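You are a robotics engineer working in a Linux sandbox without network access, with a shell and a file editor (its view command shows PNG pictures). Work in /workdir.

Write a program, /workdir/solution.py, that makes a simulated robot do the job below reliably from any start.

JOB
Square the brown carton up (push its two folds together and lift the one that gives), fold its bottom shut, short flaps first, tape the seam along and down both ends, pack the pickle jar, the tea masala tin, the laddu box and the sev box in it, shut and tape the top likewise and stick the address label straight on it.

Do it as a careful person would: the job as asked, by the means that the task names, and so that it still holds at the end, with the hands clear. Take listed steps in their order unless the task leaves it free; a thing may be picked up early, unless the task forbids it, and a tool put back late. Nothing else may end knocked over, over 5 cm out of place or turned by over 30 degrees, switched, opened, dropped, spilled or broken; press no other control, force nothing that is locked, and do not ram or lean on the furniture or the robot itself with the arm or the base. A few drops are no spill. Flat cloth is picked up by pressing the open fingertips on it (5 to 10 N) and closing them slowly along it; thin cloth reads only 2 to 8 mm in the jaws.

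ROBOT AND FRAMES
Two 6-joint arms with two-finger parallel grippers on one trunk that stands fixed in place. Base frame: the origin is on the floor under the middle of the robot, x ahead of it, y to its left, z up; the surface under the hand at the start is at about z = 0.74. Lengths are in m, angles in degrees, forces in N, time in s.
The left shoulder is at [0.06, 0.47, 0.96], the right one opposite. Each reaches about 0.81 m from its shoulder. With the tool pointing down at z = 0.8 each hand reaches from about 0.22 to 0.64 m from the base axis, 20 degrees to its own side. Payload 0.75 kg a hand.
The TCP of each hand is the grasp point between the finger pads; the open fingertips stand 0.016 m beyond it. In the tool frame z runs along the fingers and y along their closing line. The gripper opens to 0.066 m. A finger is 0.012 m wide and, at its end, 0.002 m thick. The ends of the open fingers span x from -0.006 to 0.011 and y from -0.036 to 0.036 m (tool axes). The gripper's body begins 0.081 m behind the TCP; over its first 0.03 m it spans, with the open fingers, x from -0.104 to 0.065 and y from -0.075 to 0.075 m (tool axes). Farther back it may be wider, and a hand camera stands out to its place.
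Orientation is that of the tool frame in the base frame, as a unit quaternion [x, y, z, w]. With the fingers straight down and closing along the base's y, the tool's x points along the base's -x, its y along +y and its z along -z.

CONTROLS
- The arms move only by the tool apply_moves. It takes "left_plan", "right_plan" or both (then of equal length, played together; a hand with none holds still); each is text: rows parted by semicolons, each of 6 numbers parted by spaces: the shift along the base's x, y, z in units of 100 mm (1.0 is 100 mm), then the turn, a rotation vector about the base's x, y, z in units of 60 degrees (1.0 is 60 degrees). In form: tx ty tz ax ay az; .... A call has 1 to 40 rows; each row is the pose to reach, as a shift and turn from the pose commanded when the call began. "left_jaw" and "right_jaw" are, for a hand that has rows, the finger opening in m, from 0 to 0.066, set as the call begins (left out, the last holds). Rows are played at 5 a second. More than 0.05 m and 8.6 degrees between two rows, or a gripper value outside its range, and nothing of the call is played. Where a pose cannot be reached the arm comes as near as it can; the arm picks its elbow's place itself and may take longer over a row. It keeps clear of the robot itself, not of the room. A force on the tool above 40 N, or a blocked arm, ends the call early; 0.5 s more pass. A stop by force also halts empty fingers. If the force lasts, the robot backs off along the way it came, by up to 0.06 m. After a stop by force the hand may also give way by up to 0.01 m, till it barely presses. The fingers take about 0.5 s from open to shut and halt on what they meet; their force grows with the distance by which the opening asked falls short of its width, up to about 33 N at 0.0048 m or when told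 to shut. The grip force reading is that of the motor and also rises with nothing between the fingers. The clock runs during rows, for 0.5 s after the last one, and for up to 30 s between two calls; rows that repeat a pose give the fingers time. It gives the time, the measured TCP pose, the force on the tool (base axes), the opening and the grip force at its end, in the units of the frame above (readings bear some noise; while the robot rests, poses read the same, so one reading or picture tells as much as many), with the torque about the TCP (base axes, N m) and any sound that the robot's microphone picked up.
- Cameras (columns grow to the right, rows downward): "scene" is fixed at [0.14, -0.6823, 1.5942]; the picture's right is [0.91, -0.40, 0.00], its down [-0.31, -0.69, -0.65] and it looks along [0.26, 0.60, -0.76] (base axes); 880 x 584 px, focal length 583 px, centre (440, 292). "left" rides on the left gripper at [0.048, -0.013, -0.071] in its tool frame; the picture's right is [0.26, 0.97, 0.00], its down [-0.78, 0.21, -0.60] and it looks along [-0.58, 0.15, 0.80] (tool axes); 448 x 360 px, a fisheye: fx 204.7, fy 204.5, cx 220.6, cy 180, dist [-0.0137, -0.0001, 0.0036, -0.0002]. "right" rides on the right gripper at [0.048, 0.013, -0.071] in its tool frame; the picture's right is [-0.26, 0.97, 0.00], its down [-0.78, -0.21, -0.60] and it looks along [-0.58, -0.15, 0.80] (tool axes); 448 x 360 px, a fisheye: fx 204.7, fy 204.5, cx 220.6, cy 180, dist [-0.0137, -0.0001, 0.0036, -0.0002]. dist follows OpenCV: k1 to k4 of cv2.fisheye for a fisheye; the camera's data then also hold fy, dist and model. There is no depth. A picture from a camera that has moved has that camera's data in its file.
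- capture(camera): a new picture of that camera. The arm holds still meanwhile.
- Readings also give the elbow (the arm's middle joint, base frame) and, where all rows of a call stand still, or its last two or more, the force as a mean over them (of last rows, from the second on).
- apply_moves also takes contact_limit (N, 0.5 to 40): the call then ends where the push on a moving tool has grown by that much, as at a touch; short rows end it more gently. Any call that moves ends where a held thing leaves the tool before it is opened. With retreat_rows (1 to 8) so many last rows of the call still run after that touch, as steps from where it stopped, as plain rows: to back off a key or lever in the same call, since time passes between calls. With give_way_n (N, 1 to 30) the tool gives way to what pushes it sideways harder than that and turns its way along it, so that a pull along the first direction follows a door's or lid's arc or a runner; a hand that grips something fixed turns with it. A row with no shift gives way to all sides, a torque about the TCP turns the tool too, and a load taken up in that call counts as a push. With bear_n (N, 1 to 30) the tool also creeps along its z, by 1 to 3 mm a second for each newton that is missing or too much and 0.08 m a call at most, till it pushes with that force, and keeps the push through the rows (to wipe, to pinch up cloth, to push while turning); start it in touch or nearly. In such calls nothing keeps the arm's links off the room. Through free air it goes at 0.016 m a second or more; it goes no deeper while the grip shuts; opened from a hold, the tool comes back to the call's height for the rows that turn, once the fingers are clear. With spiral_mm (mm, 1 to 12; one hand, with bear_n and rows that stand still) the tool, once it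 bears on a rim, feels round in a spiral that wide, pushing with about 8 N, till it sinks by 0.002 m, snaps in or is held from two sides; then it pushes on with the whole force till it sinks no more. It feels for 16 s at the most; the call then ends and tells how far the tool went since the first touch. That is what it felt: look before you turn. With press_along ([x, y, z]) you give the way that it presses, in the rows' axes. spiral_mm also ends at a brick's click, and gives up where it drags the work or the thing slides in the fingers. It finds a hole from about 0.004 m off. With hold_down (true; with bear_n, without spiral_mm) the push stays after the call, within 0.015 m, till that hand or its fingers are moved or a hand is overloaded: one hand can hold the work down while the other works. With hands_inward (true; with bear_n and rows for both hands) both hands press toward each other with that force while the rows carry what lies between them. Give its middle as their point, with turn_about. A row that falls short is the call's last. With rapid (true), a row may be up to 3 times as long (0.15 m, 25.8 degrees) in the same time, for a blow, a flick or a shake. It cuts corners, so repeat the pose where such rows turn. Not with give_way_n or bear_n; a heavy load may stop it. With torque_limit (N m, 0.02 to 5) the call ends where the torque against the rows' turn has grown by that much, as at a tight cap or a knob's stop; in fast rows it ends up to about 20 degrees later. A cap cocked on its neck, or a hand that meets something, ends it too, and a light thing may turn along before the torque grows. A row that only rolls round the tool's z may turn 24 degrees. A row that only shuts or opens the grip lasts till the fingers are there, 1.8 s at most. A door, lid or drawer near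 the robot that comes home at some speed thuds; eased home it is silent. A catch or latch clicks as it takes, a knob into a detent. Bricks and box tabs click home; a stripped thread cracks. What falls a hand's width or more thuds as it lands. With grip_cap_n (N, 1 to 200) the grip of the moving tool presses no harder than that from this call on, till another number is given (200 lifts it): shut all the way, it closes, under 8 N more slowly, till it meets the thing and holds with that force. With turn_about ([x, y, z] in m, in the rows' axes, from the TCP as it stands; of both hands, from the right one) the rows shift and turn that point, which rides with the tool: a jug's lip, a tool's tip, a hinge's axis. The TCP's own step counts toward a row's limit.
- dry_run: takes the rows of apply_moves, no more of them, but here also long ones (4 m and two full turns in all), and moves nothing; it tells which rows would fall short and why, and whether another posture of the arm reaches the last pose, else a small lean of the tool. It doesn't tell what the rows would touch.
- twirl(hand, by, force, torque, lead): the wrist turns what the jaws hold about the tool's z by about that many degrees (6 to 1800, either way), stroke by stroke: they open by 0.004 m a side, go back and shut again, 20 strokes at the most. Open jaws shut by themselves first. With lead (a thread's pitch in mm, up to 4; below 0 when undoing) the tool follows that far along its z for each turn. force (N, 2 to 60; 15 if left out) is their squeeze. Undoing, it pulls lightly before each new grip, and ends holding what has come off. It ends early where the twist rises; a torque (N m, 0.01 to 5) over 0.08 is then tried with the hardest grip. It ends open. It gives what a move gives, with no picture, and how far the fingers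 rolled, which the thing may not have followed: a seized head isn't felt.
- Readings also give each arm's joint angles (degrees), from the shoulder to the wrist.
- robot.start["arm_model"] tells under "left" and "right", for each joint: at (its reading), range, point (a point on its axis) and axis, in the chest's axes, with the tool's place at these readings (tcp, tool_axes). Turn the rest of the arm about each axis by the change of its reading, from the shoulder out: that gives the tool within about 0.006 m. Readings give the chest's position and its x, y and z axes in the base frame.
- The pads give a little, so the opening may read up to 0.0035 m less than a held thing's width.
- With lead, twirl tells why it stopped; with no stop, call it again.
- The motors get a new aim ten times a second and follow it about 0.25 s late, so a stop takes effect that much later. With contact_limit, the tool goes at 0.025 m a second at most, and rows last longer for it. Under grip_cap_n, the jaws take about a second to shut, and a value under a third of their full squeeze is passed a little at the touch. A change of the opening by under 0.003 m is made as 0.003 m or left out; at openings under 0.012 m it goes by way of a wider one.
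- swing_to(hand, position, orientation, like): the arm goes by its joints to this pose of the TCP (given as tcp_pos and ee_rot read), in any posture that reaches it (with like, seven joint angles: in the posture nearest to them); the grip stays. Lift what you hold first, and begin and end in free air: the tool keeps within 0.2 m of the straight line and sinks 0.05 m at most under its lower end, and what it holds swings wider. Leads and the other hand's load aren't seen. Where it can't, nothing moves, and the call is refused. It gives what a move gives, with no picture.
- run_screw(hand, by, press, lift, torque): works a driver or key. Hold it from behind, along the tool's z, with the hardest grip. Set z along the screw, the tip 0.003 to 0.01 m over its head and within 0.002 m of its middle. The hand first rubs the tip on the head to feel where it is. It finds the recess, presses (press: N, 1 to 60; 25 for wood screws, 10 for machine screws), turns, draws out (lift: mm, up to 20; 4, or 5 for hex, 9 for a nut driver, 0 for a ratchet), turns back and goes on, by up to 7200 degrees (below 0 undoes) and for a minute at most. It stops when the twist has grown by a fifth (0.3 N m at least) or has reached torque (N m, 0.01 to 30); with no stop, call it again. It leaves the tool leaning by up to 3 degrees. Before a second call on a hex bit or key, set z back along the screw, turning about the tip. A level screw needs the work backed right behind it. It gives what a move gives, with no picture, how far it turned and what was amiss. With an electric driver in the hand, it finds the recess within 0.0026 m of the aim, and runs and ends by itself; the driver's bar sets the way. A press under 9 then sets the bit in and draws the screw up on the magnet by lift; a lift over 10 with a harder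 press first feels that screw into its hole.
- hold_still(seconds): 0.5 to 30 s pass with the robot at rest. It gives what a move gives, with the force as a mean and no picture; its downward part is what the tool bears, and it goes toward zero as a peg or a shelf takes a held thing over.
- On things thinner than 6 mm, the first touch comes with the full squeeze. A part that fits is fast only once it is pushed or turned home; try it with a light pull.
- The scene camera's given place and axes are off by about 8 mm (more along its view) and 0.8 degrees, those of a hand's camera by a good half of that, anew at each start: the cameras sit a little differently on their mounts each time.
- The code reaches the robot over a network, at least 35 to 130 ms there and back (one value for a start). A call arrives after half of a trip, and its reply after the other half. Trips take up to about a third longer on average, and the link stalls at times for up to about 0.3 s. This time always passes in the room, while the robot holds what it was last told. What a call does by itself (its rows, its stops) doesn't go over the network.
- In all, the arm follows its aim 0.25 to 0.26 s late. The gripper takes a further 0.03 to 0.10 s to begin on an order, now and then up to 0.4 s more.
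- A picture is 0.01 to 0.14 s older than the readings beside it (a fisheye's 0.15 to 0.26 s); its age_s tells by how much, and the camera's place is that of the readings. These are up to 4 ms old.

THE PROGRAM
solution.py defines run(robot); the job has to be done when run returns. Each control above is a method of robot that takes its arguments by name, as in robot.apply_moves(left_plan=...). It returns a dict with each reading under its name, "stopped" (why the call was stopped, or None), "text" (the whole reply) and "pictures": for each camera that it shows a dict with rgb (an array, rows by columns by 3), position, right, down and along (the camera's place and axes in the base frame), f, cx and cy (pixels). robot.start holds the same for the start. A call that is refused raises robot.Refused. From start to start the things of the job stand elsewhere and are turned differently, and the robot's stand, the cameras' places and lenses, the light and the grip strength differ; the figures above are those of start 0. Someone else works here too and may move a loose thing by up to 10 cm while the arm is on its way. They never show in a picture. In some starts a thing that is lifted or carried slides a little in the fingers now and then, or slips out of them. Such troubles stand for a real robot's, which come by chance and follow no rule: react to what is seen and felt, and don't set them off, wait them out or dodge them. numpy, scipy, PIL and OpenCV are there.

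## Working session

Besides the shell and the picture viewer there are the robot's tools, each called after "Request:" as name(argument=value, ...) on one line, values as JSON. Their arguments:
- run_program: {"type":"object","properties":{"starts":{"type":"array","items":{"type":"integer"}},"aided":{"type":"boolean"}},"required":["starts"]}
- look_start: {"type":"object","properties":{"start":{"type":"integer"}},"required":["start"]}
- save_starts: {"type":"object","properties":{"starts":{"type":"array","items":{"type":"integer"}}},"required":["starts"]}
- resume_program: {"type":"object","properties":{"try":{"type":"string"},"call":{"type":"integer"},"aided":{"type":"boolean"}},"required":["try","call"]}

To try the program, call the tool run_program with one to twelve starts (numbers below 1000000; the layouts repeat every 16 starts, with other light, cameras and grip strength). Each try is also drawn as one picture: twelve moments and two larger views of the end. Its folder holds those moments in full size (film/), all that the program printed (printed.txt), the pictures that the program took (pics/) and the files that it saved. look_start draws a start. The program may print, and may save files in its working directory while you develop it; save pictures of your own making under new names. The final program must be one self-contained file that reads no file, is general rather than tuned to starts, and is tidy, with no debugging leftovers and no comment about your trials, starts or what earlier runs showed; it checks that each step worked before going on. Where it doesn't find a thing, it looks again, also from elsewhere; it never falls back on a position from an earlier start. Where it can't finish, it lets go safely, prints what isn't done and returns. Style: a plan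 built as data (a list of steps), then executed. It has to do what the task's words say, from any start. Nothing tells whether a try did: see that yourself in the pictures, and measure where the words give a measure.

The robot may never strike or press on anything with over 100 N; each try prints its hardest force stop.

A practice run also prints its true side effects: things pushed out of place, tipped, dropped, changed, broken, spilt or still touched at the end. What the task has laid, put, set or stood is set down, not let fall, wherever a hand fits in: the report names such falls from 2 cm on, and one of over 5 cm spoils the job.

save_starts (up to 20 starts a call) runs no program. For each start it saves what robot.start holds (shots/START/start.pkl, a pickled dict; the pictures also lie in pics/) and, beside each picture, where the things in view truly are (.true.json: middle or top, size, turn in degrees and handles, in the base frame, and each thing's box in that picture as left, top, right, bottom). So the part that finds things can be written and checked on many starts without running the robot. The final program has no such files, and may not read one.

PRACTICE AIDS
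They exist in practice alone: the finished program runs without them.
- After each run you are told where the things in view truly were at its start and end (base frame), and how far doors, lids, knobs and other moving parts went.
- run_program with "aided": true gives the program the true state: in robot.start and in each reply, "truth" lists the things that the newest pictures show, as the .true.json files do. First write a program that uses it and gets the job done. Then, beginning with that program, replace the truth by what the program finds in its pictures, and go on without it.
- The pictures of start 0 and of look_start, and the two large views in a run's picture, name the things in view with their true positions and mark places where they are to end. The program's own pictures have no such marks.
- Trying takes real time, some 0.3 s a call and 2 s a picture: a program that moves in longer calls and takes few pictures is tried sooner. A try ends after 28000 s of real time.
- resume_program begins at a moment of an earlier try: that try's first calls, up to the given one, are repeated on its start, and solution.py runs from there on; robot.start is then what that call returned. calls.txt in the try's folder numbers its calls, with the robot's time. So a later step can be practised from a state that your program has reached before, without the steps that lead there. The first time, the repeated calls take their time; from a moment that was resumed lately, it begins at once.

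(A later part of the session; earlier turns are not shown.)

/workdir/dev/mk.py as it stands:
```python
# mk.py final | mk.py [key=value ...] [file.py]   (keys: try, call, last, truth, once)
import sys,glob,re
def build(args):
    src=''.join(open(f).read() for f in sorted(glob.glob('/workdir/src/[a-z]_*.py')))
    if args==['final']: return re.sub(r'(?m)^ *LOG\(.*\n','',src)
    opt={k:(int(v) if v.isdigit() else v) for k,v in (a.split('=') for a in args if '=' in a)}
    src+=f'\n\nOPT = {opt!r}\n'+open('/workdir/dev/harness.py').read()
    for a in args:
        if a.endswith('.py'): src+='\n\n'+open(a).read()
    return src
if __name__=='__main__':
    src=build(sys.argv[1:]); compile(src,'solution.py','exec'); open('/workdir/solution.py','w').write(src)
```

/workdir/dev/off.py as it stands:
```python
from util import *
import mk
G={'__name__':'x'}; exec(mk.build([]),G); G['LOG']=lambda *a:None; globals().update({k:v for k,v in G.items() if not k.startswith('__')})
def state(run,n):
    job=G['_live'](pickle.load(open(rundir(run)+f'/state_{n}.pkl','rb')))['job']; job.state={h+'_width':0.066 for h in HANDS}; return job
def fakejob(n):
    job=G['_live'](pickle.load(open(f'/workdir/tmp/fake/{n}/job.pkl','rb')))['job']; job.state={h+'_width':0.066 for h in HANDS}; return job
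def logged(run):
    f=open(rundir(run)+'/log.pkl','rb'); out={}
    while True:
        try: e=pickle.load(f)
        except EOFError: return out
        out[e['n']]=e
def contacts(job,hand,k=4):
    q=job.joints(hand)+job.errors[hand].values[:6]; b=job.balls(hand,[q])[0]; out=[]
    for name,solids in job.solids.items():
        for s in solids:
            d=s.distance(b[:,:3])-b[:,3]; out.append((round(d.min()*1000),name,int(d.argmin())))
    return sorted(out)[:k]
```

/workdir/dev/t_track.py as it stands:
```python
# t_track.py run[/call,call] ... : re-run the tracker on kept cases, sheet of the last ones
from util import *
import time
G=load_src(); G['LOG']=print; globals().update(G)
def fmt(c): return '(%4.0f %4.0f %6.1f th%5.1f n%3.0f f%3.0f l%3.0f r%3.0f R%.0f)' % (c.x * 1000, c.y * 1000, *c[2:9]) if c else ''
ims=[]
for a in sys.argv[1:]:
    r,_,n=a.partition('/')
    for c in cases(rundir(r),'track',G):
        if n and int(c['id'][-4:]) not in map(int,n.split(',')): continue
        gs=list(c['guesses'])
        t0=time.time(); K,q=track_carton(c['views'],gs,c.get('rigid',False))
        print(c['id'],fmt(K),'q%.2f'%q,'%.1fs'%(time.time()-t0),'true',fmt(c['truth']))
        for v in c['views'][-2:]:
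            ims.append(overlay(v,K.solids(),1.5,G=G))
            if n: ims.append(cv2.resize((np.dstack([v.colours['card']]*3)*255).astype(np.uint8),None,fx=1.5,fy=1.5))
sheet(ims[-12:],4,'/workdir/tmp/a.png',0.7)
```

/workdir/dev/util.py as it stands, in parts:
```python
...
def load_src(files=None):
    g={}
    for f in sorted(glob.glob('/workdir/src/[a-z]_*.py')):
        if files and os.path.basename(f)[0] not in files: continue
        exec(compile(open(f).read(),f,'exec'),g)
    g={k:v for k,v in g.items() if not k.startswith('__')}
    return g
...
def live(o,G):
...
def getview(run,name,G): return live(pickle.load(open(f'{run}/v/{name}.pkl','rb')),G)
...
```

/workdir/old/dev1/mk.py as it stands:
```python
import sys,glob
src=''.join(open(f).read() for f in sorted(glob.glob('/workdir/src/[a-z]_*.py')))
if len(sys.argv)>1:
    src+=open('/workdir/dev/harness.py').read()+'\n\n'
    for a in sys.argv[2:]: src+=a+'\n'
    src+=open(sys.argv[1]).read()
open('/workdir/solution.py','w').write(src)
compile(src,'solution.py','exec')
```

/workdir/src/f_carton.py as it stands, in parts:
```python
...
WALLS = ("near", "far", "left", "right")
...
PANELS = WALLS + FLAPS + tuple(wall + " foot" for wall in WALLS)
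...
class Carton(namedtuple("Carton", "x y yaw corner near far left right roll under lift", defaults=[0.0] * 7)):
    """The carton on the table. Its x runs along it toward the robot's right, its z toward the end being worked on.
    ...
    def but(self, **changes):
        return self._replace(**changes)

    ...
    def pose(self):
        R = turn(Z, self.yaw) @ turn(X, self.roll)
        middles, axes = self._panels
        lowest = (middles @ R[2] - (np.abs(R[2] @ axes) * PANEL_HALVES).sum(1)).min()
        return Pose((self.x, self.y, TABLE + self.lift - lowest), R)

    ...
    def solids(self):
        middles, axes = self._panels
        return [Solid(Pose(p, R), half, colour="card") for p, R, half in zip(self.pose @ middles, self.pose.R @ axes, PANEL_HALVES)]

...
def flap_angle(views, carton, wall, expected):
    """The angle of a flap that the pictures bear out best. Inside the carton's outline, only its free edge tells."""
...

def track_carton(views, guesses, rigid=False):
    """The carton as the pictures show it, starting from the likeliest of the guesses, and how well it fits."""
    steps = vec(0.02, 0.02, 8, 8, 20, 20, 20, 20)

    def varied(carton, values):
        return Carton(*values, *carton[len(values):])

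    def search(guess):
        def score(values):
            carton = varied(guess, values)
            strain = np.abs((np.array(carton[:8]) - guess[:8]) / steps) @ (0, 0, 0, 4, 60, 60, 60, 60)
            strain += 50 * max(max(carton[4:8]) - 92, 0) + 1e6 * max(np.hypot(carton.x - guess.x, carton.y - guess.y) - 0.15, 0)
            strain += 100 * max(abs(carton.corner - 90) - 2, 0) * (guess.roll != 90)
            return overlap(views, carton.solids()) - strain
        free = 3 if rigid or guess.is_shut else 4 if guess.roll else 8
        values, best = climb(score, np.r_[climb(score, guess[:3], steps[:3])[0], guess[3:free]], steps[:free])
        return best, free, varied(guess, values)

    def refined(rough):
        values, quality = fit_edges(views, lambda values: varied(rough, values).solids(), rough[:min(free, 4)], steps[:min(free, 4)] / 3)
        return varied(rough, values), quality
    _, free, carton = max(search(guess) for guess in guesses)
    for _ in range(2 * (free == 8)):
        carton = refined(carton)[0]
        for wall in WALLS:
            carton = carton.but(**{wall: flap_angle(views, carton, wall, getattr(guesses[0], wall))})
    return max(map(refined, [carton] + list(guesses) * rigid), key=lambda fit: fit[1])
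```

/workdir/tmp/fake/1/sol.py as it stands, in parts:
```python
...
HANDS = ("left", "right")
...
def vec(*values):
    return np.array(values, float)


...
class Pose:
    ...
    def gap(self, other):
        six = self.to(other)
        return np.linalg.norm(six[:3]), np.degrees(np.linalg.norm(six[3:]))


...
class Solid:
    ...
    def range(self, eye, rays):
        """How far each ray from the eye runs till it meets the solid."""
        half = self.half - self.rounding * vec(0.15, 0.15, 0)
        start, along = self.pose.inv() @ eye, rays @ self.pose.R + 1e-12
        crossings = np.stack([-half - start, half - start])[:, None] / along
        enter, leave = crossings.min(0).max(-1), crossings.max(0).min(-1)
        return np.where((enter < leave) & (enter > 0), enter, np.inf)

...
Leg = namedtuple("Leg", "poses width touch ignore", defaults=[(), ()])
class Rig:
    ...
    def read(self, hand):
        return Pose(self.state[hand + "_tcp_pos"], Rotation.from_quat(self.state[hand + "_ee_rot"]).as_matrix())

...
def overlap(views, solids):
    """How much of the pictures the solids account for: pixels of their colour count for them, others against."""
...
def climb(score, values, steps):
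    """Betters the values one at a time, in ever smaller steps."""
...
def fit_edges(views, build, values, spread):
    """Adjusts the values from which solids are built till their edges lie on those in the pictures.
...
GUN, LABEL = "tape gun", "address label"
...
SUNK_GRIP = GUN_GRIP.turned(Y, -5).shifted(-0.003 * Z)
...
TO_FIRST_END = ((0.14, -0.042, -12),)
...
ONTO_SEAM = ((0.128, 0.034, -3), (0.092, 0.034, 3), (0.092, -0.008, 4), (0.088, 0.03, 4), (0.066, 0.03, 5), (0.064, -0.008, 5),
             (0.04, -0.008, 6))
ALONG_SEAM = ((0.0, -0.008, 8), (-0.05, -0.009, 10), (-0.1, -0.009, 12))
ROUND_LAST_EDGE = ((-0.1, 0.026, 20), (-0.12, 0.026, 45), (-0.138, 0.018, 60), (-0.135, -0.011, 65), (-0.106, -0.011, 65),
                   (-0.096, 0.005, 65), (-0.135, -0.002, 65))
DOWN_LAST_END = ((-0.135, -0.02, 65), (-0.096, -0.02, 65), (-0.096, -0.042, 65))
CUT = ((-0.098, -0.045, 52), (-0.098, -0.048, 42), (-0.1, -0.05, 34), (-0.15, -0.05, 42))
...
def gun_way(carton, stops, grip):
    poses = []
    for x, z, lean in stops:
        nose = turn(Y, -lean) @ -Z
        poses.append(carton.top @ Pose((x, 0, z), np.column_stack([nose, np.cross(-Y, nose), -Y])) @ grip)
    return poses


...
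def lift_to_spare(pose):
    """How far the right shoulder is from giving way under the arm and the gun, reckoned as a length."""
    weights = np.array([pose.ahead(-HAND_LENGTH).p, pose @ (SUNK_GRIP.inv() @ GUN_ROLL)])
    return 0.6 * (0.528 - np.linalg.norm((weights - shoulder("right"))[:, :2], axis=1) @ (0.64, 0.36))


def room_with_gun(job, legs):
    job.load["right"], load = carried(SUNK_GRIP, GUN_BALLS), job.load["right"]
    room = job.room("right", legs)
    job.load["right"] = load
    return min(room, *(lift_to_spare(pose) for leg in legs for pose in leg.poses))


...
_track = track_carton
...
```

```bash
cd /workdir; cat src/d_sight.py | sed -n 1,150p; cd dev; python3 t_track.py 84_32/330 84_42/325 83_12/337 2>&1 | cut -c1-160
```

```text
# ---------------------------------------------------------------- finding shapes in pictures

def colour_maps(rgb):
    """For each colour that things are known by, how well each pixel shows it, from 0 to 1."""
    smooth = cv2.GaussianBlur(rgb.astype(np.float32), (0, 0), 0.7)
    r, g, b = np.moveaxis(np.log(smooth + 8), 2, 0)
    glare = ramp(smooth[..., 0], 240, 254)
    table = ramp(2 * g - r - b, 0.03, 0.07) * ramp(2 * g - r - b, 0.3, 0.22) * ramp(r - b, 0.25, 0.18)
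    plain = table * ramp(smooth[..., 1], 70, 130) * ramp(smooth[..., 1], 240, 220)
    cast = ((r - b) * plain).sum() / (plain.sum() + 500) * ramp(smooth[..., 2], 252, 225)
    r, b = r - cast / 2, b + cast / 2
    rg, gb = r - g, g - b
    warmth = np.maximum(ramp(1.5 * rg + gb + 0.12 * glare, 0.02, 0.56) * ramp(gb, -0.02, 0.08), 0.8 * glare * ramp(r - b, 0.04, 0.16))
    blown = ramp(smooth.min(2), 222, 232)
    return {"card": np.maximum(warmth * ramp(gb, 0.62, 0.4) * ramp(rg, 0.75, 0.5), 0.27 * blown),
            "table": ramp(rg, 0.04, 0.0) * ramp(2 * gb - rg, -0.02, 0.08),
            "red": ramp(rg - 0.8 * np.abs(gb), 0.15, 0.7),
            "orange": ramp(gb, 0.2, 0.75) * ramp(rg + 0.15 * glare, 0.05, 0.25),
            "green": ramp(-rg, 0.12, 0.55) * ramp(gb, -0.05, 0.1),
            "pink": ramp(rg - gb + 0.15 * glare, 0.03, 0.35) * ramp(gb, 0.08, -0.02) * ramp(rg, 0.9, 0.6) * ramp(smooth[..., 0] - smooth[..., 1], 5, 20),
            "blue": ramp(b - r, 0.2, 0.8) * ramp(gb, 0.0, -0.15),
            "white": ramp(smooth.min(2), 120, 225) * ramp(gb - rg, 0.09, 0.03),
            "slate": ramp(b - r, 0.03, 0.17) * ramp(gb - rg, 0.08, 0.03) * ramp(smooth[..., 0], 200, 140),
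            "light": np.log(smooth.sum(2) + 40)}


def filled(mask):
    """The mask with each of its patches filled out to its hull, so that print on a thing counts as part of it."""
    patches = cv2.morphologyEx(mask.astype(np.uint8), cv2.MORPH_CLOSE, np.ones((5, 5), np.uint8))
    for patch in cv2.findContours(patches, cv2.RETR_EXTERNAL, cv2.CHAIN_APPROX_SIMPLE)[0]:
        cv2.fillConvexPoly(patches, cv2.convexHull(patch), 1)
    return patches


def sample(image, pixels):
    return ndimage.map_coordinates(image, [pixels[..., 1], pixels[..., 0]], order=1, mode="nearest")


def placed(marks, pose):
    """Marks (rows of a point, the tangent there and the inward direction) taken into a frame."""
    return np.stack([pose @ marks[:, 0], marks[:, 1] @ pose.R.T, marks[:, 2] @ pose.R.T], 1)


def trace(view, image, marks, reach, kind="fall"):
    """Looks across each mark for a fall of the image toward the outer side, a step either way or a thin valley.

    Returns the pixel found, the normal there and the strength of the find: 0 if there is none, -1 if it is hidden."""
    at = view.project(marks[:, 0])
    tangent = view.project(marks[:, 0] + 0.001 * marks[:, 1]) - at
    tangent /= np.linalg.norm(tangent, axis=1, keepdims=True) + 1e-9
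    normal = tangent[:, ::-1] * vec(1, -1)
    inward = view.project(marks[:, 0] + 0.001 * marks[:, 2]) - at
    normal *= np.where((normal * inward).sum(1) > 0, -1.0, 1.0)[:, None]
    steps = np.arange(-reach - 4, reach + 4.01, 0.5)
    across = at[:, None] + steps[None, :, None] * normal[:, None]
    profile = np.mean([sample(image, across + k * tangent[:, None]) for k in (-2, -1, 0, 1, 2)], axis=0)
    if kind == "valley":
        response = ndimage.gaussian_filter1d(profile, 3.0, order=2, axis=1) * 30
    else:
        response = -ndimage.gaussian_filter1d(profile, 2.0, order=1, axis=1) * 6
        response = np.abs(response) if kind == "step" else response
    weighted = response * (np.abs(steps) <= reach) * (1 - 0.4 * (steps / reach) ** 2)
    best = np.clip(weighted.argmax(1), 1, len(steps) - 2)
    low, mid, high = (response[np.arange(len(best)), best + k] for k in (-1, 0, 1))
    offset = steps[best] + 0.5 * np.clip(0.5 * (low - high) / np.minimum(low - 2 * mid + high, -1e-9), -1, 1)
    found = at + offset[:, None] * normal
    strength = np.where((mid >= low) & (mid >= high) & view.shows(found), np.maximum(mid, 0), 0.0)
    return found, normal, np.where(view.shows(at), strength, -1.0)


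def overlap(views, solids):
    """How much of the pictures the solids account for: pixels of their colour count for them, others against."""
    solids = [solid for solid in solids if solid.colour]
    corners = [solid.corners() for solid in solids]
    colours = list(dict.fromkeys(solid.colour for solid in solids))
    total = 0.0
    for view in views:
        pixels = np.clip(8 * view.project(np.concatenate(corners)) - 4, -3e4, 3e4).astype(np.int32)
        painted = np.zeros(view.evidence(colours[0]).shape, np.uint8)
        for solid, points in zip(solids, np.split(pixels, np.cumsum([len(c) for c in corners]))):
            cv2.fillConvexPoly(painted, cv2.convexHull(points), 1 + colours.index(solid.colour), shift=4)
        total += sum(view.evidence(colour)[painted == 1 + i].sum() for i, colour in enumerate(colours))
    return total


def climb(score, values, steps):
    """Betters the values one at a time, in ever smaller steps."""
    values, best = np.array(values, float), score(values)
    for size in (1.0, 0.5, 0.25, 0.12):
        for _ in range(8):
            before = best
            for move in np.r_[np.diag(steps), -np.diag(steps)] * size:
                trial = score(values + move)
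                if trial > best:
                    values, best = values + move, trial
            if best == before:
                break
    return values, best


def edge_finds(view, solids, reach, only=None):
    """Where the picture shows the solids' edges: (solid's index, its marks, pixels, normals, weights) for each."""
    finds = []
    for index, solid in enumerate(solids):
        marks = solid.outline(view.pose.p, 0.008) if solid.colour and only in (None, index) else []
        if not len(marks):
            continue
        point, tangent, inward = np.moveaxis(placed(marks, solid.pose), 1, 0)
        outward = np.cross(tangent, point - view.pose.p)
        outward *= -np.sign((outward * inward).sum(1, keepdims=True)) / np.linalg.norm(outward, axis=1, keepdims=True)
        rays = point + 0.003 * outward - view.pose.p
        depth = np.linalg.norm(rays, axis=1)
        rays /= depth[:, None]
        behind = np.array([each.range(view.pose.p, rays) - depth for each in solids])
        alike = behind[[each.colour == solid.colour for each in solids]].min(0)
        steepness = np.abs(rays @ solid.pose.R[:, solid.half.argmin()]) + 1e-6
        for chosen, image, kind, weight in (
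                (np.isinf(alike) & (behind.min(0) > -0.01), view.colours[solid.colour], "fall", 1.0),
                (np.isfinite(alike) & (alike * steepness > 0.01), view.colours["light"], "step", 0.5)):
            if chosen.any():
                found, normal, strength = trace(view, image, placed(marks[chosen], solid.pose), reach, kind)
                unknown = (strength < 0) | (sample(view.murk, found) > 0.5) & (solid.colour == "card")
                weights = np.where(unknown, np.nan, weight * ramp(strength, 0.03, 0.12))
                finds.append((index, marks[chosen, 0], found, normal, weights))
    return finds


def fit_edges(views, build, values, spread):
    """Adjusts the values from which solids are built till their edges lie on those in the pictures.

    Returns them, with the share of the edges in sight that were found in place."""
    first, values = np.array(values, float), np.array(values, float)
    for reach in (7, 4, 3.5):
        finds = [edge_finds(view, build(values), reach) for view in views]
        if not all(finds):
            return values, 0.0
        found, normal, weights = ([np.concatenate([f[k] for f in each]) for each in finds] for k in (2, 3, 4))
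        weights = np.concatenate(weights)

        def gaps(trial):
            solids = build(trial)
            return np.concatenate([
                ((view.project(np.concatenate([solids[f[0]].pose @ f[1] for f in each])) - pixels) * normals).sum(1)
                for view, each, pixels, normals in zip(views, finds, found, normal)])
        values = least_squares(lambda trial: np.r_[gaps(trial) * np.nan_to_num(weights), (trial - first) / spread],
                               values, loss="cauchy", f_scale=reach / 3, x_scale=spread, max_nfev=8).x
    in_place = (np.abs(gaps(values)) < 3.0) & (weights > 0.2)
    return values, in_place.sum() / max(np.isfinite(weights).sum(), 12)
084_32/0330 ( 566  -20 -110.9 th 93.3 n -6 f -6 l  6 r 15 R0) q0.22 1.8s true ( 375    5  -89.9 th 90.3 n -5 f -5 l -8 r -9 R0)
084_42/0325 ( 540  -40  -90.5 th 77.6 n-18 f  3 l 57 r  9 R0) q0.32 1.8s true ( 369  -18  -92.2 th 90.6 n -8 f -2 l -7 r-11 R0)
083_12/0337 ( 565    1  -96.4 th 88.1 n-24 f 60 l  6 r -9 R0) q0.23 1.8s true ( 385    5  -89.3 th 90.7 n -8 f -2 l -8 r-10 R0)
```

View /workdir/tmp/a.png

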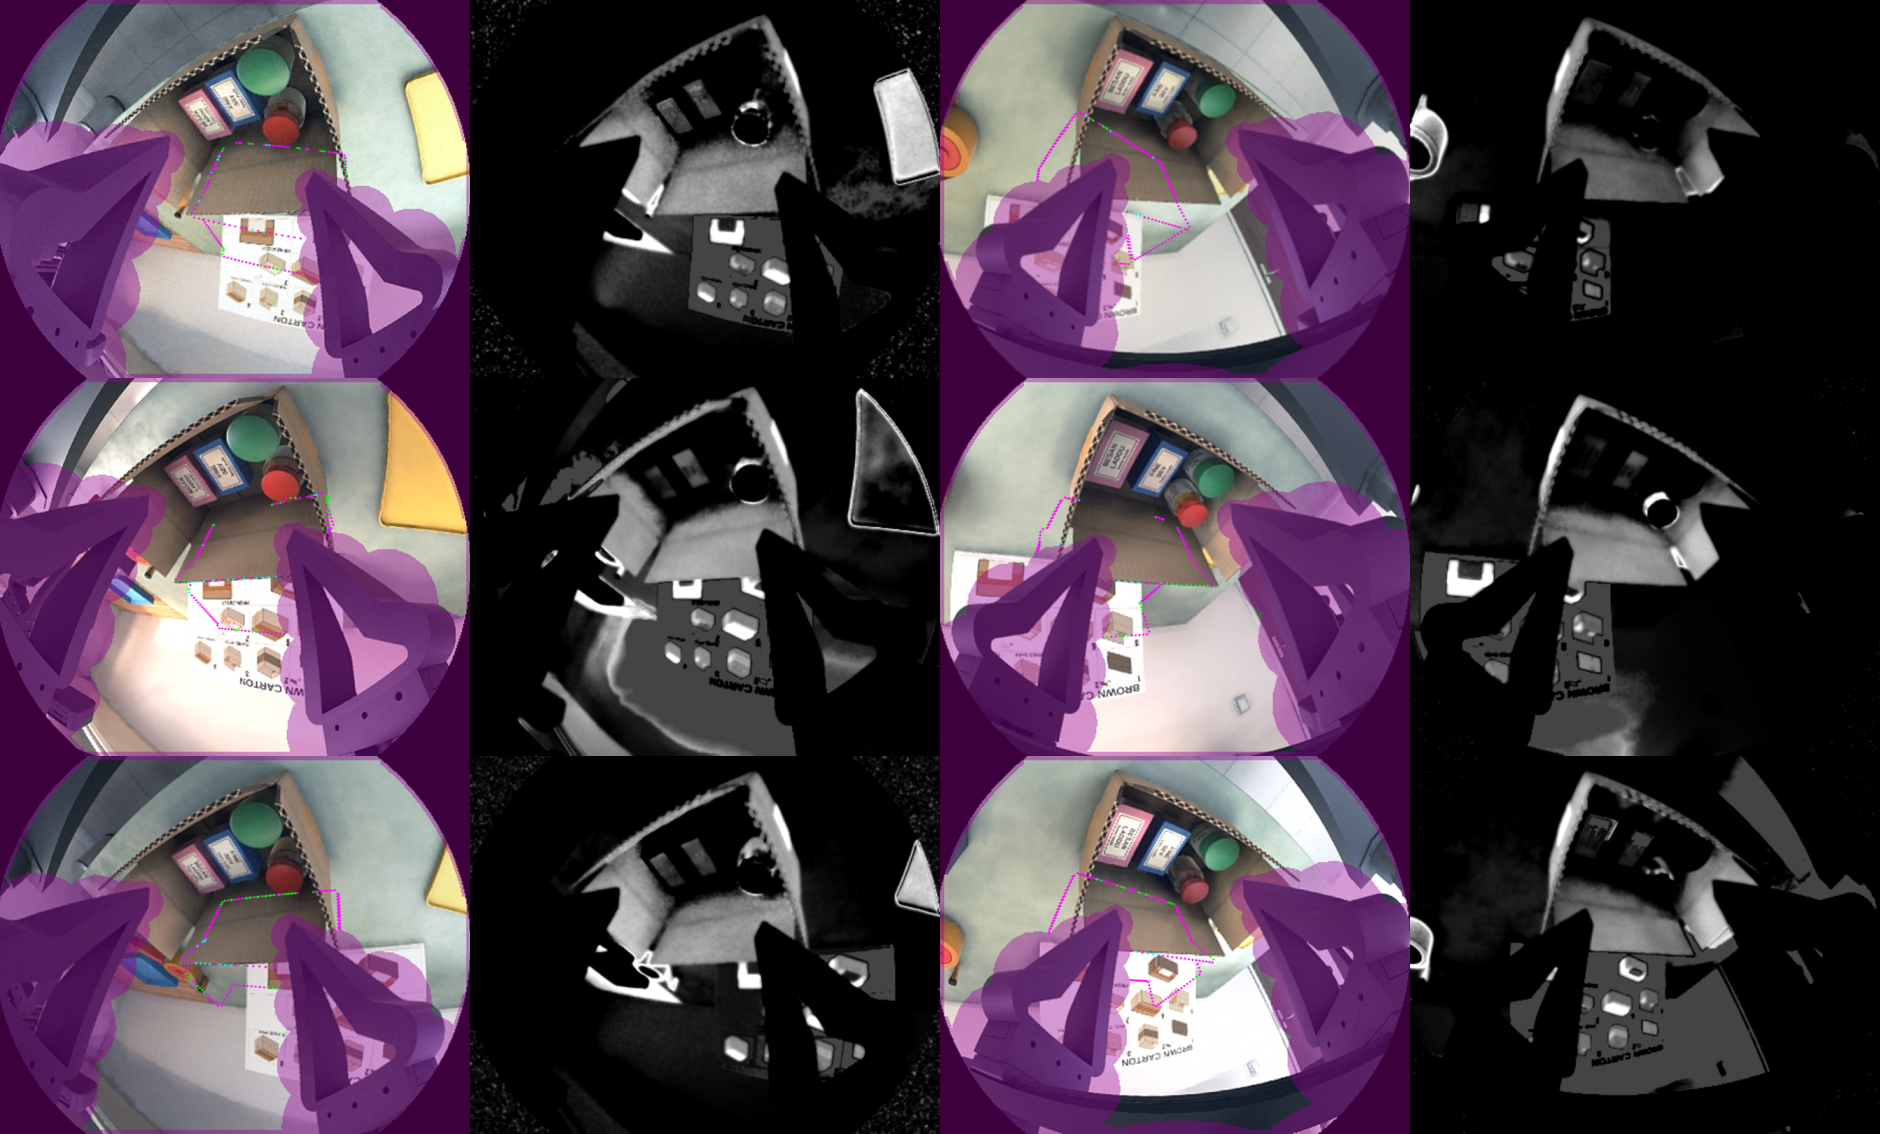

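```bash
cd /workdir; python3 - <<'E'
s=open('src/f_carton.py').read()
i=s.index('def track_carton')
s=s[:i]+'''def track_carton(views, guesses, rigid=False):
    """The carton as the pictures show it, starting from the likeliest of the guesses, and how well it fits."""
    steps = vec(0.02, 0.02, 8, 8, 20, 20, 20, 20)

    def freedom(carton):
        return 3 if rigid or carton.is_shut else 4 if carton.roll else 8

    def varied(carton, values):
        return Carton(*values, *carton[len(values):])

    def search(guess):
        def score(values):
            carton = varied(guess, values)
            strain = np.abs((np.array(carton[:8]) - guess[:8]) / steps) @ (0, 0, 0, 4, 60, 60, 60, 60)
            strain += 50 * max(max(carton[4:8]) - 92, 0) + 100 * max(abs(carton.corner - 90) - 2, 0) * (not guess.roll)
            strain += 1e6 * max(np.hypot(carton.x - guess.x, carton.y - guess.y) - 0.15, 0)
            return overlap(views, carton.solids()) - strain
        free = freedom(guess)
        values, best = climb(score, np.r_[climb(score, guess[:3], steps[:3])[0], guess[3:free]], steps[:free])
        return best, varied(guess, values), guess

    def refined(rough):
        free = min(freedom(rough), 4)
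        values, quality = fit_edges(views, lambda values: varied(rough, values).solids(), rough[:free], steps[:free] / 3)
        return varied(rough, values), quality

    def settled(carton):
        for _ in range(2 * (freedom(carton) == 8)):
            carton = refined(carton)[0]
            for wall in WALLS:
                carton = carton.but(**{wall: flap_angle(views, carton, wall, getattr(guesses[0], wall))})
        return refined(carton)
    _, found, guess = max(search(guess) for guess in guesses)
    return max(settled(found), settled(guess), key=lambda fit: fit[1] - 0.05 * (fit[0].pose.gap(found.pose)[0] > 0.005))
'''
open('src/f_carton.py','w').write(s)
E
cd dev; cat > /tmp/t2.py <<'E'
from util import *
import re,multiprocessing as mp
G=load_src(); G['LOG']=lambda *a:None; globals().update(G)
rows=pickle.load(open('/tmp/rows.pkl','rb'))
def one(r):
    d='/workdir/runs/'+r[0]; c=live(pickle.load(open(f'{d}/v/{r[1]:04d}_track.pkl','rb')),G)
    vs=[getview(d,v,G) for v in c['views']]; gs=list(c['guesses']); st=r[2]
    if st==18 and gs[0].near>4: gs[0]=gs[0].but(near=-9.,far=-9.)
    if st==19 and 4<gs[0].left<5: gs[0]=gs[0].but(left=-9.,right=-9.,near=min(gs[0].near,-5))
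    K,q=track_carton(vs,gs)
    return r,tuple(K),q
with mp.Pool(2) as p: out=p.map(one,rows,4)
pickle.dump(out,open('/tmp/out.pkl','wb'))
E
OMP_NUM_THREADS=1 PYTHONPATH=/workdir/dev:$PYTHONPATH nohup python3 /tmp/t2.py > /tmp/t2.log 2>&1 &
cd /workdir; awk '/^== 7 /,0' runs/084_start38/log.txt | grep -v '^   mv' | cut -c1-220 | head -40; awk '/^== 5 /,/^== 7 /' runs/084_start38/log.txt | grep -E 'station|track|shove' | cut -c1-200
```

```text
== 7 fold the bottom's long flaps [131] sim 267 real 600
  choose cover_short_flaps 0.0009 [((0.0177), (-68, 1, -0.088, 0.022), ''), ((0.0009), (24, 15, 1, -0.01), '<4 L0@2 ball38 far flap>')]
  track [134] (404 -146 -36.9 th90.3 n0 f3 l69 r78 R0) q0.41 0.4s true (401 -142 -37.4 th90.8 n0 f0 l74 r75 R0)
  choose push_long_flap right 0.0195 (0.035, (-126.39434299039607), 5, 15, 180) 
  choose push_long_flap left 0.0164 (-0.045, (53.605657009603924), 35, 45, 315) 
  choose vantage left 0.0193 (0, 0, 120, 0) 
  choose vantage right 0.0197 (0, 0, -150, 0) 
  track [150] (415 -150 -32.4 th92.0 n51 f51 l84 r87 R0) q0.56 1.7s true (416 -138 -30.9 th90.1 n53 f50 l87 r87 R0)
== 8 tape the bottom [150] sim 324 real 711
  choose vantage right 0.0198 (0, 0, -150, 0) 
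  find [152] tape gun [ 747. -510.] 33.5 q0.70 0.3s err [ -6. -10.] 0.5
  draw 0.0182 0
  find [154] tape gun [ 748. -514.] 31.8 q0.79 0.2s err [ -4. -14.] -1.2
  held [159] tape gun [ -1.   2. -11.  -1.   3.   1.] q0.74 true [ 12.  14. -12.   0.   2.   2.]
  grip [ 1.7 -0.2 -0.4  0.6 -7.7 -0.7] 0.74 0.022
  held [161] tape gun [-0.  0. -1. -0. -0. -0.] q0.79 true [ -3.  -3. -11.  -0.  -2.   0.]
  grip [ 1.9 -1.1  1.6  0.7 -7.3 -0.5] 0.79 0.022
  choose tape_seam left 0.0163 (-0.03, (147.60094756242336), 50, 0, 180) 
  [164] stopped: stopped in row 3 (right hand): the arm was blocked; the commanded pose is now the measured one
!! [164] attempt 0 Failure('a move was stopped in row 3 (right hand): the arm was blocked') [('tape_seam', 2165), ('lead', 2148), ('_spied', 2751), ('move', 435), ('_play', 642)]
  (again)
  held [170] tape gun [ 0. -1.  1.  0.  0. -0.] q0.73 true [13. 10.  3. -0. -0.  2.]
  grip [ 1.5 -1.   0.   0.7 -7.6 -0.1] 0.73 0.022
  find [175] tape gun [ 750. -514.] 31.7 q0.82 0.9s err [ -4. -15.] -1.3
  choose vantage left 0.0189 (0, 0, 90, 0) 
  choose vantage right 0.0197 (0, 0, -150, 0) 
  track [179] (416 -151 -32.4 th91.0 n51 f66 l84 r87 R0) q0.59 3.8s true (415 -138 -30.8 th89.9 n52 f52 l87 r87 R0)
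  choose vantage right 0.0198 (0, 0, -150, 0) 
  find [181] tape gun [ 748. -511.] 32.8 q0.65 0.9s err [ -6. -12.] -0.2
  draw 0.0182 0
  find [183] tape gun [ 750. -513.] 31.9 q0.83 0.2s err [ -4. -14.] -1.1
  held [188] tape gun [-3.  1.  0. -1.  0.  0.] q0.84 true [10. 12.  0. -0. -0.  2.]
  grip [ 2.9 -1.1 -3.9  0.5 -5.3 -0.1] 0.84 0.022
  held [191] tape gun [-0.  1. -1. -0. -0.  0.] q0.75 true [ -3.  -2. -11.  -0.  -2.   1.]
  grip [ 3.5 -1.1 -2.4  0.5 -5.2 -0.3] 0.75 0.022
  choose tape_seam left 0.0157 (-0.03, (147.61814395304006), 50, 0, 180) 
  [194] stopped: stopped in row 3 (right hand): the arm was blocked; the commanded pose is now the measured one
!! [194] attempt 1 Failure('a move was stopped in row 3 (right hand): the arm was blocked') [('tape_seam', 2165), ('lead', 2148), ('_spied', 2751), ('move', 435), ('_play', 642)]
  (again)
  held [200] tape gun [ 0. -0.  1.  0.  0. -0.] q0.78 true [14. 12.  4. -0. -1.  2.]
  station [  0.39  -0.15 -38.  ] 0.006 rough 0.006 lift 0.006
  track [113] (376 7 -89.8 th92.2 n-3 f3 l0 r0 R0) q0.41 0.4s true (373 18 -87.8 th90.4 n0 f0 l-1 r2 R0)
  track [122] (402 -151 -37.2 th91.4 n0 f3 l0 r3 R0) q0.68 2.6s true (400 -140 -37.5 th92.1 n0 f0 l1 r-1 R0)
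  track [125] (403 -151 -40.5 th91.4 n0 f3 l0 r3 R0) q0.48 0.4s true (400 -140 -37.6 th92.1 n0 f0 l1 r-1 R0)
  track [131] (403 -152 -36.4 th90.3 n0 f3 l69 r78 R0) q0.63 2.7s true (401 -142 -37.4 th90.8 n0 f0 l74 r75 R0)
```

```bash
cd /workdir/dev; cat > /tmp/t.py <<'E'
from off import *
import re
for d in sorted(glob.glob('/workdir/runs/08[234]_*')):
    out=[]
    for n in (8,24):
        if not os.path.exists(d+f'/state_{n}.pkl'): continue
        job=G['_live'](pickle.load(open(d+f'/state_{n}.pkl','rb')))['job']; job.state={h+'_width':0.066 for h in HANDS}
        c=job.carton
        stops = TO_FIRST_END + ONTO_SEAM[::6] + ALONG_SEAM[2:] + ROUND_LAST_EDGE[1:3] + DOWN_LAST_END[::2] + CUT[2:]
        L=[lift_to_spare(p) for p in gun_way(c,stops,SUNK_GRIP)]
        room=room_with_gun(job,[Leg(gun_way(c,stops,SUNK_GRIP),0.022,ignore=PANELS+(GUN,))])
        txt=open(d+'/log.txt').read(); seg=txt[txt.index(f'== {n} '):]; seg=seg[:seg.index(f'== {n+1} ')] if f'== {n+1} ' in seg else seg
        out.append('(%3.0f %4.0f %3.0f) off(%3.0f %3.0f %2.0f) lift %5.1f@%d room %5.1f %s'%(c.x*1e3,c.y*1e3,c.yaw,(c.x-job.post.x)*1e3,(c.y-job.post.y)*1e3,c.yaw-job.post.yaw,min(L)*1e3,np.argmin(L),room*1e3,'BLK' if 'blocked' in seg else '   '))
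    print(os.path.basename(d)[1:].ljust(11),' | '.join(out))
E
PYTHONPATH=/workdir/dev:$PYTHONPATH python3 /tmp/t.py
```

```text
82_start2   
83_start1   
83_start11  
83_start12  
83_start13  
83_start14  
83_start15  
83_start3   
83_start5   
83_start6   
83_start7   
83_start8   
84_start32  
84_start34  
84_start35  
84_start36  
84_start37  
84_start38  
84_start39  
84_start41  
84_start42  
84_start44  
84_start45  
84_start46  
```

```bash
cd /workdir; ls runs/084_start38 runs/084_start32 | head -60; sed -n 200,300p dev/harness.py
```

```text
runs/084_start32:
calls.txt
film
film.png
log.pkl
log.txt
pics
printed.txt
solution.py
state_0.pkl
state_111.pkl
state_120.pkl
state_139.pkl
state_179.pkl
state_197.pkl
state_209.pkl
state_218.pkl
state_227.pkl
state_244.pkl
state_260.pkl
state_291.pkl
state_307.pkl
state_312.pkl
state_32.pkl
state_321.pkl
state_333.pkl
state_345.pkl
state_354.pkl
state_375.pkl
state_40.pkl
state_415.pkl
state_434.pkl
state_441.pkl
state_442.pkl
state_87.pkl
state_99.pkl
v

runs/084_start38:
calls.txt
film
film.png
log.pkl
log.txt
pics
printed.txt
solution.py
state_0.pkl
state_110.pkl
state_122.pkl
state_131.pkl
state_150.pkl
state_32.pkl
state_40.pkl
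state_78.pkl
state_90.pkl
v
    label_on_carton = lambda job: label_spots(job.carton)[0] if job.robot.tag[:5] == 'press' or 'LAID' in FAKE else FAKE.update(LAID=1)
_move = Rig.move


def _spied(self, *a, **k):
    try: _move(self, *a, **k)
    finally:
        if OPT.get('spy') and not FAKE and self.robot.n >= OPT.get('spy') and self.carton is not None:
            v = self.view('scene'); t, tilt = true_carton(v.truth, self.carton); text = fmt(t) + f' tilt {tilt:.0f}' if t else ''
            if t and self.held.get('right', [0])[0] == GUN:
                E = self.pose('right') @ self.held['right'][1].inv(); g = true_gun(v.truth, E)
                for name, P in (('told', self.goal('right') @ self.held['right'][1].inv()), ('true', g)):
                    if P is not None:
                        P = (t.top if name == 'true' else self.carton.top).inv() @ P
                        text += f' {name} {(P.p * 1000).round(0)} lean {np.degrees(np.arctan2(P.R[0, 0], -P.R[2, 0])):.0f}'
            LOG(f'     spy [{v.n}]', text)


Rig.move = _spied


def run(robot):
    robot = Spy(robot); first = 0; t0 = time.time()
    if 'call' in OPT:
        S = _live(pickle.load(open(f'/workdir/runs/{OPT["try"]}/state_{OPT["call"]}.pkl', 'rb')))
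        job, first = S['job'], OPT.get('first', S['index']); job.robot, job.state = robot, robot.start
        for k, v in Job(robot if FAKE else type('R', (), dict(start={**robot.start, 'pictures': S.get('pictures') or pickle.load(open('/workdir/shots/0/start.pkl', 'rb'))['pictures']}))).__dict__.items(): job.__dict__.setdefault(k, v)
        job.post = job.post or job.carton
    else:
        job = Job(robot)
    for index in range(first, OPT.get('last', len(PLAN) - 1) + 1):
        words, step, *arguments = PLAN[index]; robot.tag = words
        LOG(f'== {index} {words} [{robot.n}] sim {robot.last["time_s"]:.0f} real {time.time() - t0:.0f}')
        if FAKE and FAKE['before'](job, index): continue
        if not FAKE: pickle.dump(_plain(dict(job=job, index=index)), open(f'state_{robot.n}.pkl', 'wb'))

        def logged(job, *arguments):
            try: step(job, *arguments)
            except Exception as e:
                LOG(f'!! [{robot.n}] attempt {job.attempt}', repr(e), [(f.name, f.lineno) for f in traceback.extract_tb(e.__traceback__)[1:]])
                if OPT.get('once') or FAKE: raise SystemExit from e
                raise
        try: trouble = carry_out(job, logged, *arguments)
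        except SystemExit as e:
            trouble = e
            if not isinstance(e.__cause__, (Failure, robot.Refused)): LOG(traceback.format_exc())
            if not FAKE: job.view('scene')
        if trouble is not None:
            LOG('STOPPED at', index, words)
            if not FAKE and not OPT.get('once'): give_up(job, trouble, index)
            return
    if not FAKE: pickle.dump(_plain(dict(job=job, index=index + 1)), open(f'state_{robot.n}.pkl', 'wb'))
    LOG(f'== END [{robot.n}] sim {robot.last["time_s"]:.0f} real {time.time() - t0:.0f}')
    if 'after' in globals(): after(job)
```

```bash
cd /workdir/dev; cat >> off.py <<'E'
def stepstate(d,idx):
    import re
    m=re.search(r'^== %d .*?\[(\d+)\]'%idx,open(d+'/log.txt').read(),re.M) if os.path.exists(d+'/log.txt') else None
    if not m or not os.path.exists(d+f'/state_{m[1]}.pkl'): return None
    job=G['_live'](pickle.load(open(d+f'/state_{m[1]}.pkl','rb')))['job']; job.state={h+'_width':0.066 for h in HANDS}; return job
E
cat > /tmp/t.py <<'E'
from off import *
import re
for d in sorted(glob.glob('/workdir/runs/08[34]_*')):
    out=[]
    for n in (8,24):
        job=stepstate(d,n)
        if not job: continue
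        c=job.carton
        stops = TO_FIRST_END + ONTO_SEAM[::6] + ALONG_SEAM[2:] + ROUND_LAST_EDGE[1:3] + DOWN_LAST_END[::2] + CUT[2:]
        L=[lift_to_spare(p) for p in gun_way(c,stops,SUNK_GRIP)]
        room=room_with_gun(job,[Leg(gun_way(c,stops,SUNK_GRIP),0.022,ignore=PANELS+(GUN,))])
        txt=open(d+'/log.txt').read(); seg=txt[txt.index(f'== {n} '):]; seg=seg[:seg.index(f'== {n+1} ')] if f'== {n+1} ' in seg else seg
        out.append('(%3.0f %4.0f %3.0f) off(%3.0f %3.0f %2.0f) lift %4.1f@%d room %4.1f %s'%(c.x*1e3,c.y*1e3,c.yaw,(c.x-job.post.x)*1e3,(c.y-job.post.y)*1e3,c.yaw-job.post.yaw,min(L)*1e3,np.argmin(L),room*1e3,'BLK' if 'blocked' in seg else '   '))
    print(os.path.basename(d)[1:].replace('start','').ljust(6),' | '.join(out))
E
PYTHONPATH=/workdir/dev:$PYTHONPATH python3 /tmp/t.py
```

```text
83_1   (373 -133 -34) off( 13  -3  1) lift 21.5@0 room 18.4     | (364 -131 -36) off(  4  -1 -1) lift 14.1@6 room 13.8    
83_11  (364 -137 -33) off(  4  -7  2) lift 24.1@0 room 18.4     | (362 -130 -36) off(  2   0 -1) lift 12.6@6 room 12.6    
83_12  (385 -136 -34) off( 25  -6  1) lift 13.8@0 room 13.8     | (365 -128 -35) off(  5   2  0) lift 16.0@6 room 12.3    
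83_13  (379 -137 -35) off( 19  -7 -0) lift 20.3@6 room 18.4     | (359 -127 -35) off( -1   3  0) lift 16.0@6 room  8.1    
83_14  (414 -147 -35) off( 24   3  3) lift  2.4@0 room  2.4     | (398 -158 -42) off(  8   2 -1) lift 10.9@6 room 10.9    
83_15  (382 -138 -32) off( 22  -8  3) lift 11.5@0 room 11.5     | (364 -134 -36) off(  4  -4 -1) lift 15.9@6 room 13.9    
83_3   (371 -139 -31) off( 11  -9  4) lift 16.6@0 room 16.6     | (365 -133 -36) off(  5  -3 -1) lift 16.6@6 room 13.7    
83_5   (370 -133 -33) off( 10  -3  2) lift 21.5@0 room 18.4     | (359 -135 -37) off( -1  -5 -2) lift 14.4@6 room 11.6    
83_6   (397 -159 -35) off( 17  -9  3) lift 14.4@0 room 14.4     | (395 -158 -40) off(  5   2  1) lift 16.5@6 room 16.5    
83_7   (374 -133 -34) off( 14  -3  1) lift 19.7@0 room 18.4     | (372 -124 -32) off( 12   6  3) lift 15.9@0 room 13.7    
83_8   (378 -138 -32) off( 18  -8  3) lift 14.3@0 room 14.3     | (359 -130 -35) off( -1   0 -0) lift 15.8@6 room  8.6    
84_32  (390 -151 -33) off( 10 -11  5) lift 11.1@0 room 11.1     | (398 -164 -39) off(  8  -4  2) lift 22.1@6 room 18.4    
84_34  (380 -137 -34) off( 20  -7  1) lift 16.9@0 room 16.9     | (362 -128 -34) off(  2   2  1) lift 18.3@6 room  9.2    
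84_35  (375 -134 -33) off( 15  -4  2) lift 17.5@0 room 17.5     | (362 -132 -35) off(  2  -2 -0) lift 16.9@6 room 10.8    
84_36  (379 -132 -34) off( 19  -2  1) lift 17.2@0 room 17.2     | (364 -130 -35) off(  4   0 -0) lift 16.4@6 room 12.4    
84_37  (374 -138 -35) off( 14  -8  0) lift 21.5@6 room 18.4     | (364 -134 -37) off(  4  -4 -2) lift 13.8@6 room 13.8    
84_38  (415 -150 -32) off( 25  -0  6) lift -4.3@0 room -4.3 BLK
84_39  (373 -134 -34) off( 13  -4  1) lift 21.7@0 room 18.4     | (363 -127 -36) off(  3   3 -1) lift 13.2@6 room 12.6    
84_41  (364 -145 -34) off(  4 -15  1) lift 27.9@6 room 18.4     | (362 -131 -36) off(  2  -1 -1) lift 13.2@6 room 12.7    
84_42  (366 -131 -32) off(  6  -1  3) lift 18.9@0 room 18.4     | (357 -128 -34) off( -3   2  1) lift 17.6@6 room  6.0    
84_44  (377 -130 -33) off( 17   0  2) lift 15.0@0 room 15.0    
84_45  (373 -141 -33) off( 13 -11  2) lift 21.1@0 room 18.4    
84_46  (406 -149 -39) off( 26   1  2) lift 15.8@6 room 15.8     | (386 -153 -39) off( -4   7  2) lift 16.3@6 room 16.3    
```

```bash
cd /workdir; awk '/^== 8 /,0' runs/084_start45/log.txt | grep -v -E 'vantage|again' | cut -c1-200 | head -70; grep -h -B1 -A1 -E 'left the tool' runs/08[34]*/log.txt | grep -E '^!!' | cut -c1-250
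```

```text
== 8 tape the bottom [159] sim 323 real 686
   mv 160 ('r', [-1, 0, -1, 0, 0, 0], [-2, 0, 0])
  find [161] tape gun [ 562. -407.] -4.0 q0.77 0.3s err [ 8. -2.] -0.0
  draw 0.0169 0
   mv 162 ('r', [1, -1, 2, -1, 2, 0], [-2, -1, 1])
  find [163] tape gun [ 563. -409.] -4.1 q0.78 0.1s err [ 9. -4.] -0.1
   mv 164 ('r', [-2, 1, 0, 0, 0, 0], [1, 0, 1])
   mv 165 ('r', [1, -1, 0, 0, 0, 0], [-2, -1, 2])
   mv 166 ('r', [1, 0, 0, 0, 0, 0], [-4, -1, 4])
  [167] stopped: stopped in row 6 (right hand): the held thing left the tool; the commanded pose is now the measured one
!! [167] attempt 0 Slipped('a move was stopped in row 6 (right hand): the held thing left the tool') [('tape_seam', 2152), ('take_gun', 2103), ('_spied', 2751), ('move', 435), ('_play', 642)]
   mv 169 ('l', [0, 0, 0, 0, 0, 0], [-1, 1, 0]) ('r', [0, -1, -1, 0, 0, 0], [-2, -1, -1])
   mv 170 ('l', [-3, 1, 8, 0, -1, -1], [2, -5, 3]) ('r', [-1, 1, -2, 0, 0, 0], [3, 2, -1])
   mv 171 ('l', [0, 0, 8, 0, -1, 0], [3, -1, 1])
   mv 172 ('r', [2, 2, 3, 0, 1, 0], [0, 0, -2])
   mv 173 ('l', [-2, 0, -13, 1, 1, 1], [-4, 5, -1]) ('r', [0, -1, 0, 0, 0, 0], [1, 0, -1])
  track [175] (374 -141 -34.0 th92.0 n48 f51 l87 r87 R0) q0.54 3.0s true (369 -138 -33.0 th90.7 n53 f48 l87 r88 R0)
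   mv 176 ('r', [-1, -4, -6, 0, 0, 0], [-4, -1, 0])
  find [177] tape gun [ 559. -404.] -0.4 q0.71 0.3s err [ 8. -2.] -0.4
  draw 0.0137 0
   mv 178 ('r', [-1, 3, 2, -1, 2, 0], [0, 0, 2])
  find [179] tape gun [ 560. -406.] -0.4 q0.71 0.1s err [ 9. -4.] -0.4
   mv 180 ('r', [0, -2, 0, 0, 0, 0], [2, 1, 1])
   mv 181 ('r', [2, 0, 1, 0, 0, 0], [0, -1, 3])
   mv 182 ('r', [1, 1, 0, 0, 0, 0], [-3, -1, 2])
   mv 183 ('r', [-4, 1, -5, 0, 1, 0], [2, 1, -8])
  held [184] tape gun [-4. -1.  9. -1. -3. -1.] q0.72 true [-12.   3.   9.   0.  -4.  -0.]
  grip [ 3.2 -1.4 -0.9  1.3 -1.7  0.9] 0.72 0.0216
  [185] stopped: stopped in row 5 (right hand): the held thing left the tool; the commanded pose is now the measured one
!! [185] attempt 1 Slipped('a move was stopped in row 5 (right hand): the held thing left the tool') [('tape_seam', 2153), ('travel', 539), ('_spied', 2751), ('move', 435), ('_play', 642)]
   mv 187 ('l', [0, 0, 0, 0, 0, 0], [1, 0, 0]) ('r', [0, 0, 0, 0, 0, 0], [-1, -1, 1])
   mv 188 ('l', [3, 2, 6, 0, -1, 0], [-1, 1, -2]) ('r', [0, 0, -1, 0, 0, 0], [1, 0, -2])
   mv 189 ('l', [-1, 1, 6, -1, 0, 0], [3, -1, 1])
   mv 190 ('r', [0, 0, 0, 0, 1, 0], [-4, 0, -2])
   mv 191 ('l', [-2, 1, -9, 1, 0, 0], [-4, 5, -2]) ('r', [0, 2, 1, 0, 0, 0], [0, 0, -2])
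  track [193] (374 -141 -34.0 th91.9 n42 f51 l87 r87 R0) q0.52 2.1s true (369 -138 -33.0 th90.7 n53 f48 l87 r88 R0)
   mv 194 ('r', [-2, -2, -5, 0, 1, 0], [0, 0, 1])
  find [195] tape gun [ 486. -420.] 11.1 q0.86 0.6s err [9. 0.] 0.1
   mv 196 ('r', [2, 1, 4, 0, 0, 0], [3, 0, 0])
  find [197] tape gun [ 487. -420.] 11.0 q0.75 0.9s err [ 9. -0.] 0.0
  draw -0.0516 10
!! [197] attempt 2 Failure('the hand has no room at the gun') [('tape_seam', 2152), ('take_gun', 2092)]
   mv 199 ('l', [0, 0, 0, 0, 0, 0], [-2, 2, 0]) ('r', [0, 0, 0, 0, 0, 0], [2, 1, -1])
   mv 200 ('l', [3, 3, 0, 1, 0, 0], [0, 0, -3]) ('r', [1, -2, 1, 0, 0, 0], [0, 0, -4])
   mv 201 ('l', [-3, -1, 9, -1, -1, -1], [3, 0, 0])
   mv 202 ('r', [1, 2, -2, 0, 0, 0], [-3, 0, -2])
   mv 203 ('l', [0, -1, -10, 1, 1, 1], [-3, 5, -1]) ('r', [0, 0, 3, 0, 0, 0], [0, 0, -1])
  track [205] (375 -141 -33.5 th83.5 n42 f54 l90 r84 R0) q0.42 4.7s true (369 -138 -33.0 th90.7 n53 f48 l87 r88 R0)
   mv 206 ('r', [-2, -3, -2, 0, 0, 0], [0, 0, 2])
  find [207] tape gun [ 486. -421.] 10.9 q0.70 0.5s err [ 8. -1.] -0.1
  draw -0.0523 10
!! [207] attempt 3 Failure('the hand has no room at the gun') [('tape_seam', 2152), ('take_gun', 2092)]
   mv 209 ('l', [0, 0, 0, 0, 0, 0], [-2, 3, 0]) ('r', [0, 0, 0, 0, 0, 0], [0, 0, 1])
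   mv 210 ('l', [4, 3, 2, 0, 0, 0], [-1, 0, -3]) ('r', [3, 1, 3, 0, 0, 0], [0, 0, -2])
   mv 211 ('l', [-3, 1, 8, -1, -1, -1], [3, -1, 1])
   mv 212 ('r', [0, 1, -2, 0, 0, 0], [0, 0, -3])
   mv 213 ('l', [1, -2, -10, 1, 1, 1], [-3, 5, -1]) ('r', [0, 0, 0, 0, 0, 0], [0, 0, -3])
  track [215] (392 -150 -34.4 th72.1 n33 f48 l87 r81 R0) q0.54 4.0s true (369 -138 -33.0 th90.7 n53 f48 l87 r88 R0)
  shove right (392 -150 -34.4 th72.1 n33 f48 l87 r81 R0) (371 -122 -34.4 th72.1 n33 f48 l87 r81 R0) 0.0021 0.0049
   mv 216 ('l', [-1, 0, 11, -1, -1, -1], [3, -1, 0])
   mv 217 ('r', [-2, 0, -9, -1, 1, 0], [-6, -1, 1])
   mv 218 ('r', [1, -1, 4, 0, 0, 0], [5, 1, 0])
   mv 219 ('r', [0, -1, -3, 0, 1, 0], [-5, -1, 0])
   mv 220 ('l', [-1, 0, -10, 1, 0, 0], [-3, 5, -1]) ('r', [3, 1, 5, 0, 1, 1], [0, 0, 2])
  track [222] (375 -141 -37.4 th71.1 n36 f48 l87 r84 R0) q0.49 2.7s true (350 -128 -35.9 th90.1 n52 f48 l87 r87 R0)
   mv 223 ('r', [-3, -1, 2, 0, -1, 0], [1, 1, 2])
  find [224] tape gun [ 486. -420.] 11.0 q0.80 0.5s err [ 8. -0.] -0.0
  draw -0.0524 10
!! [224] attempt 4 Failure('the hand has no room at the gun') [('tape_seam', 2152), ('take_gun', 2092)]
STOPPED at 8 tape the bottom
!! [150] attempt 0 Slipped('a move was stopped in row 8 (right hand): the held thing left the tool') [('tape_seam', 2152), ('take_gun', 2103), ('_spied', 2721), ('move', 435), ('_play', 642)]
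!! [255] attempt 0 Slipped('a move was stopped in row 6 (left hand): the held thing left the tool') [('pack', 2287), ('_spied', 2721), ('move', 435), ('_play', 642)]
!! [471] attempt 0 Slipped('a move was stopped in row 5 (right hand): the held thing left the tool') [('return_gun', 2080), ('put_gun_back', 2124), ('travel', 539), ('_spied', 2721), ('move', 435), ('_play', 642)]
!! [493] attempt 1 Slipped('a move was stopped in row 3 (right hand): the held thing left the tool') [('return_gun', 2080), ('put_gun_back', 2126), ('_spied', 2721), ('move', 435), ('_play', 642)]
!! [167] attempt 0 Slipped('a move was stopped in row 6 (right hand): the held thing left the tool') [('tape_seam', 2152), ('take_gun', 2103), ('_spied', 2751), ('move', 435), ('_play', 642)]
!! [185] attempt 1 Slipped('a move was stopped in row 5 (right hand): the held thing left the tool') [('tape_seam', 2153), ('travel', 539), ('_spied', 2751), ('move', 435), ('_play', 642)]
```

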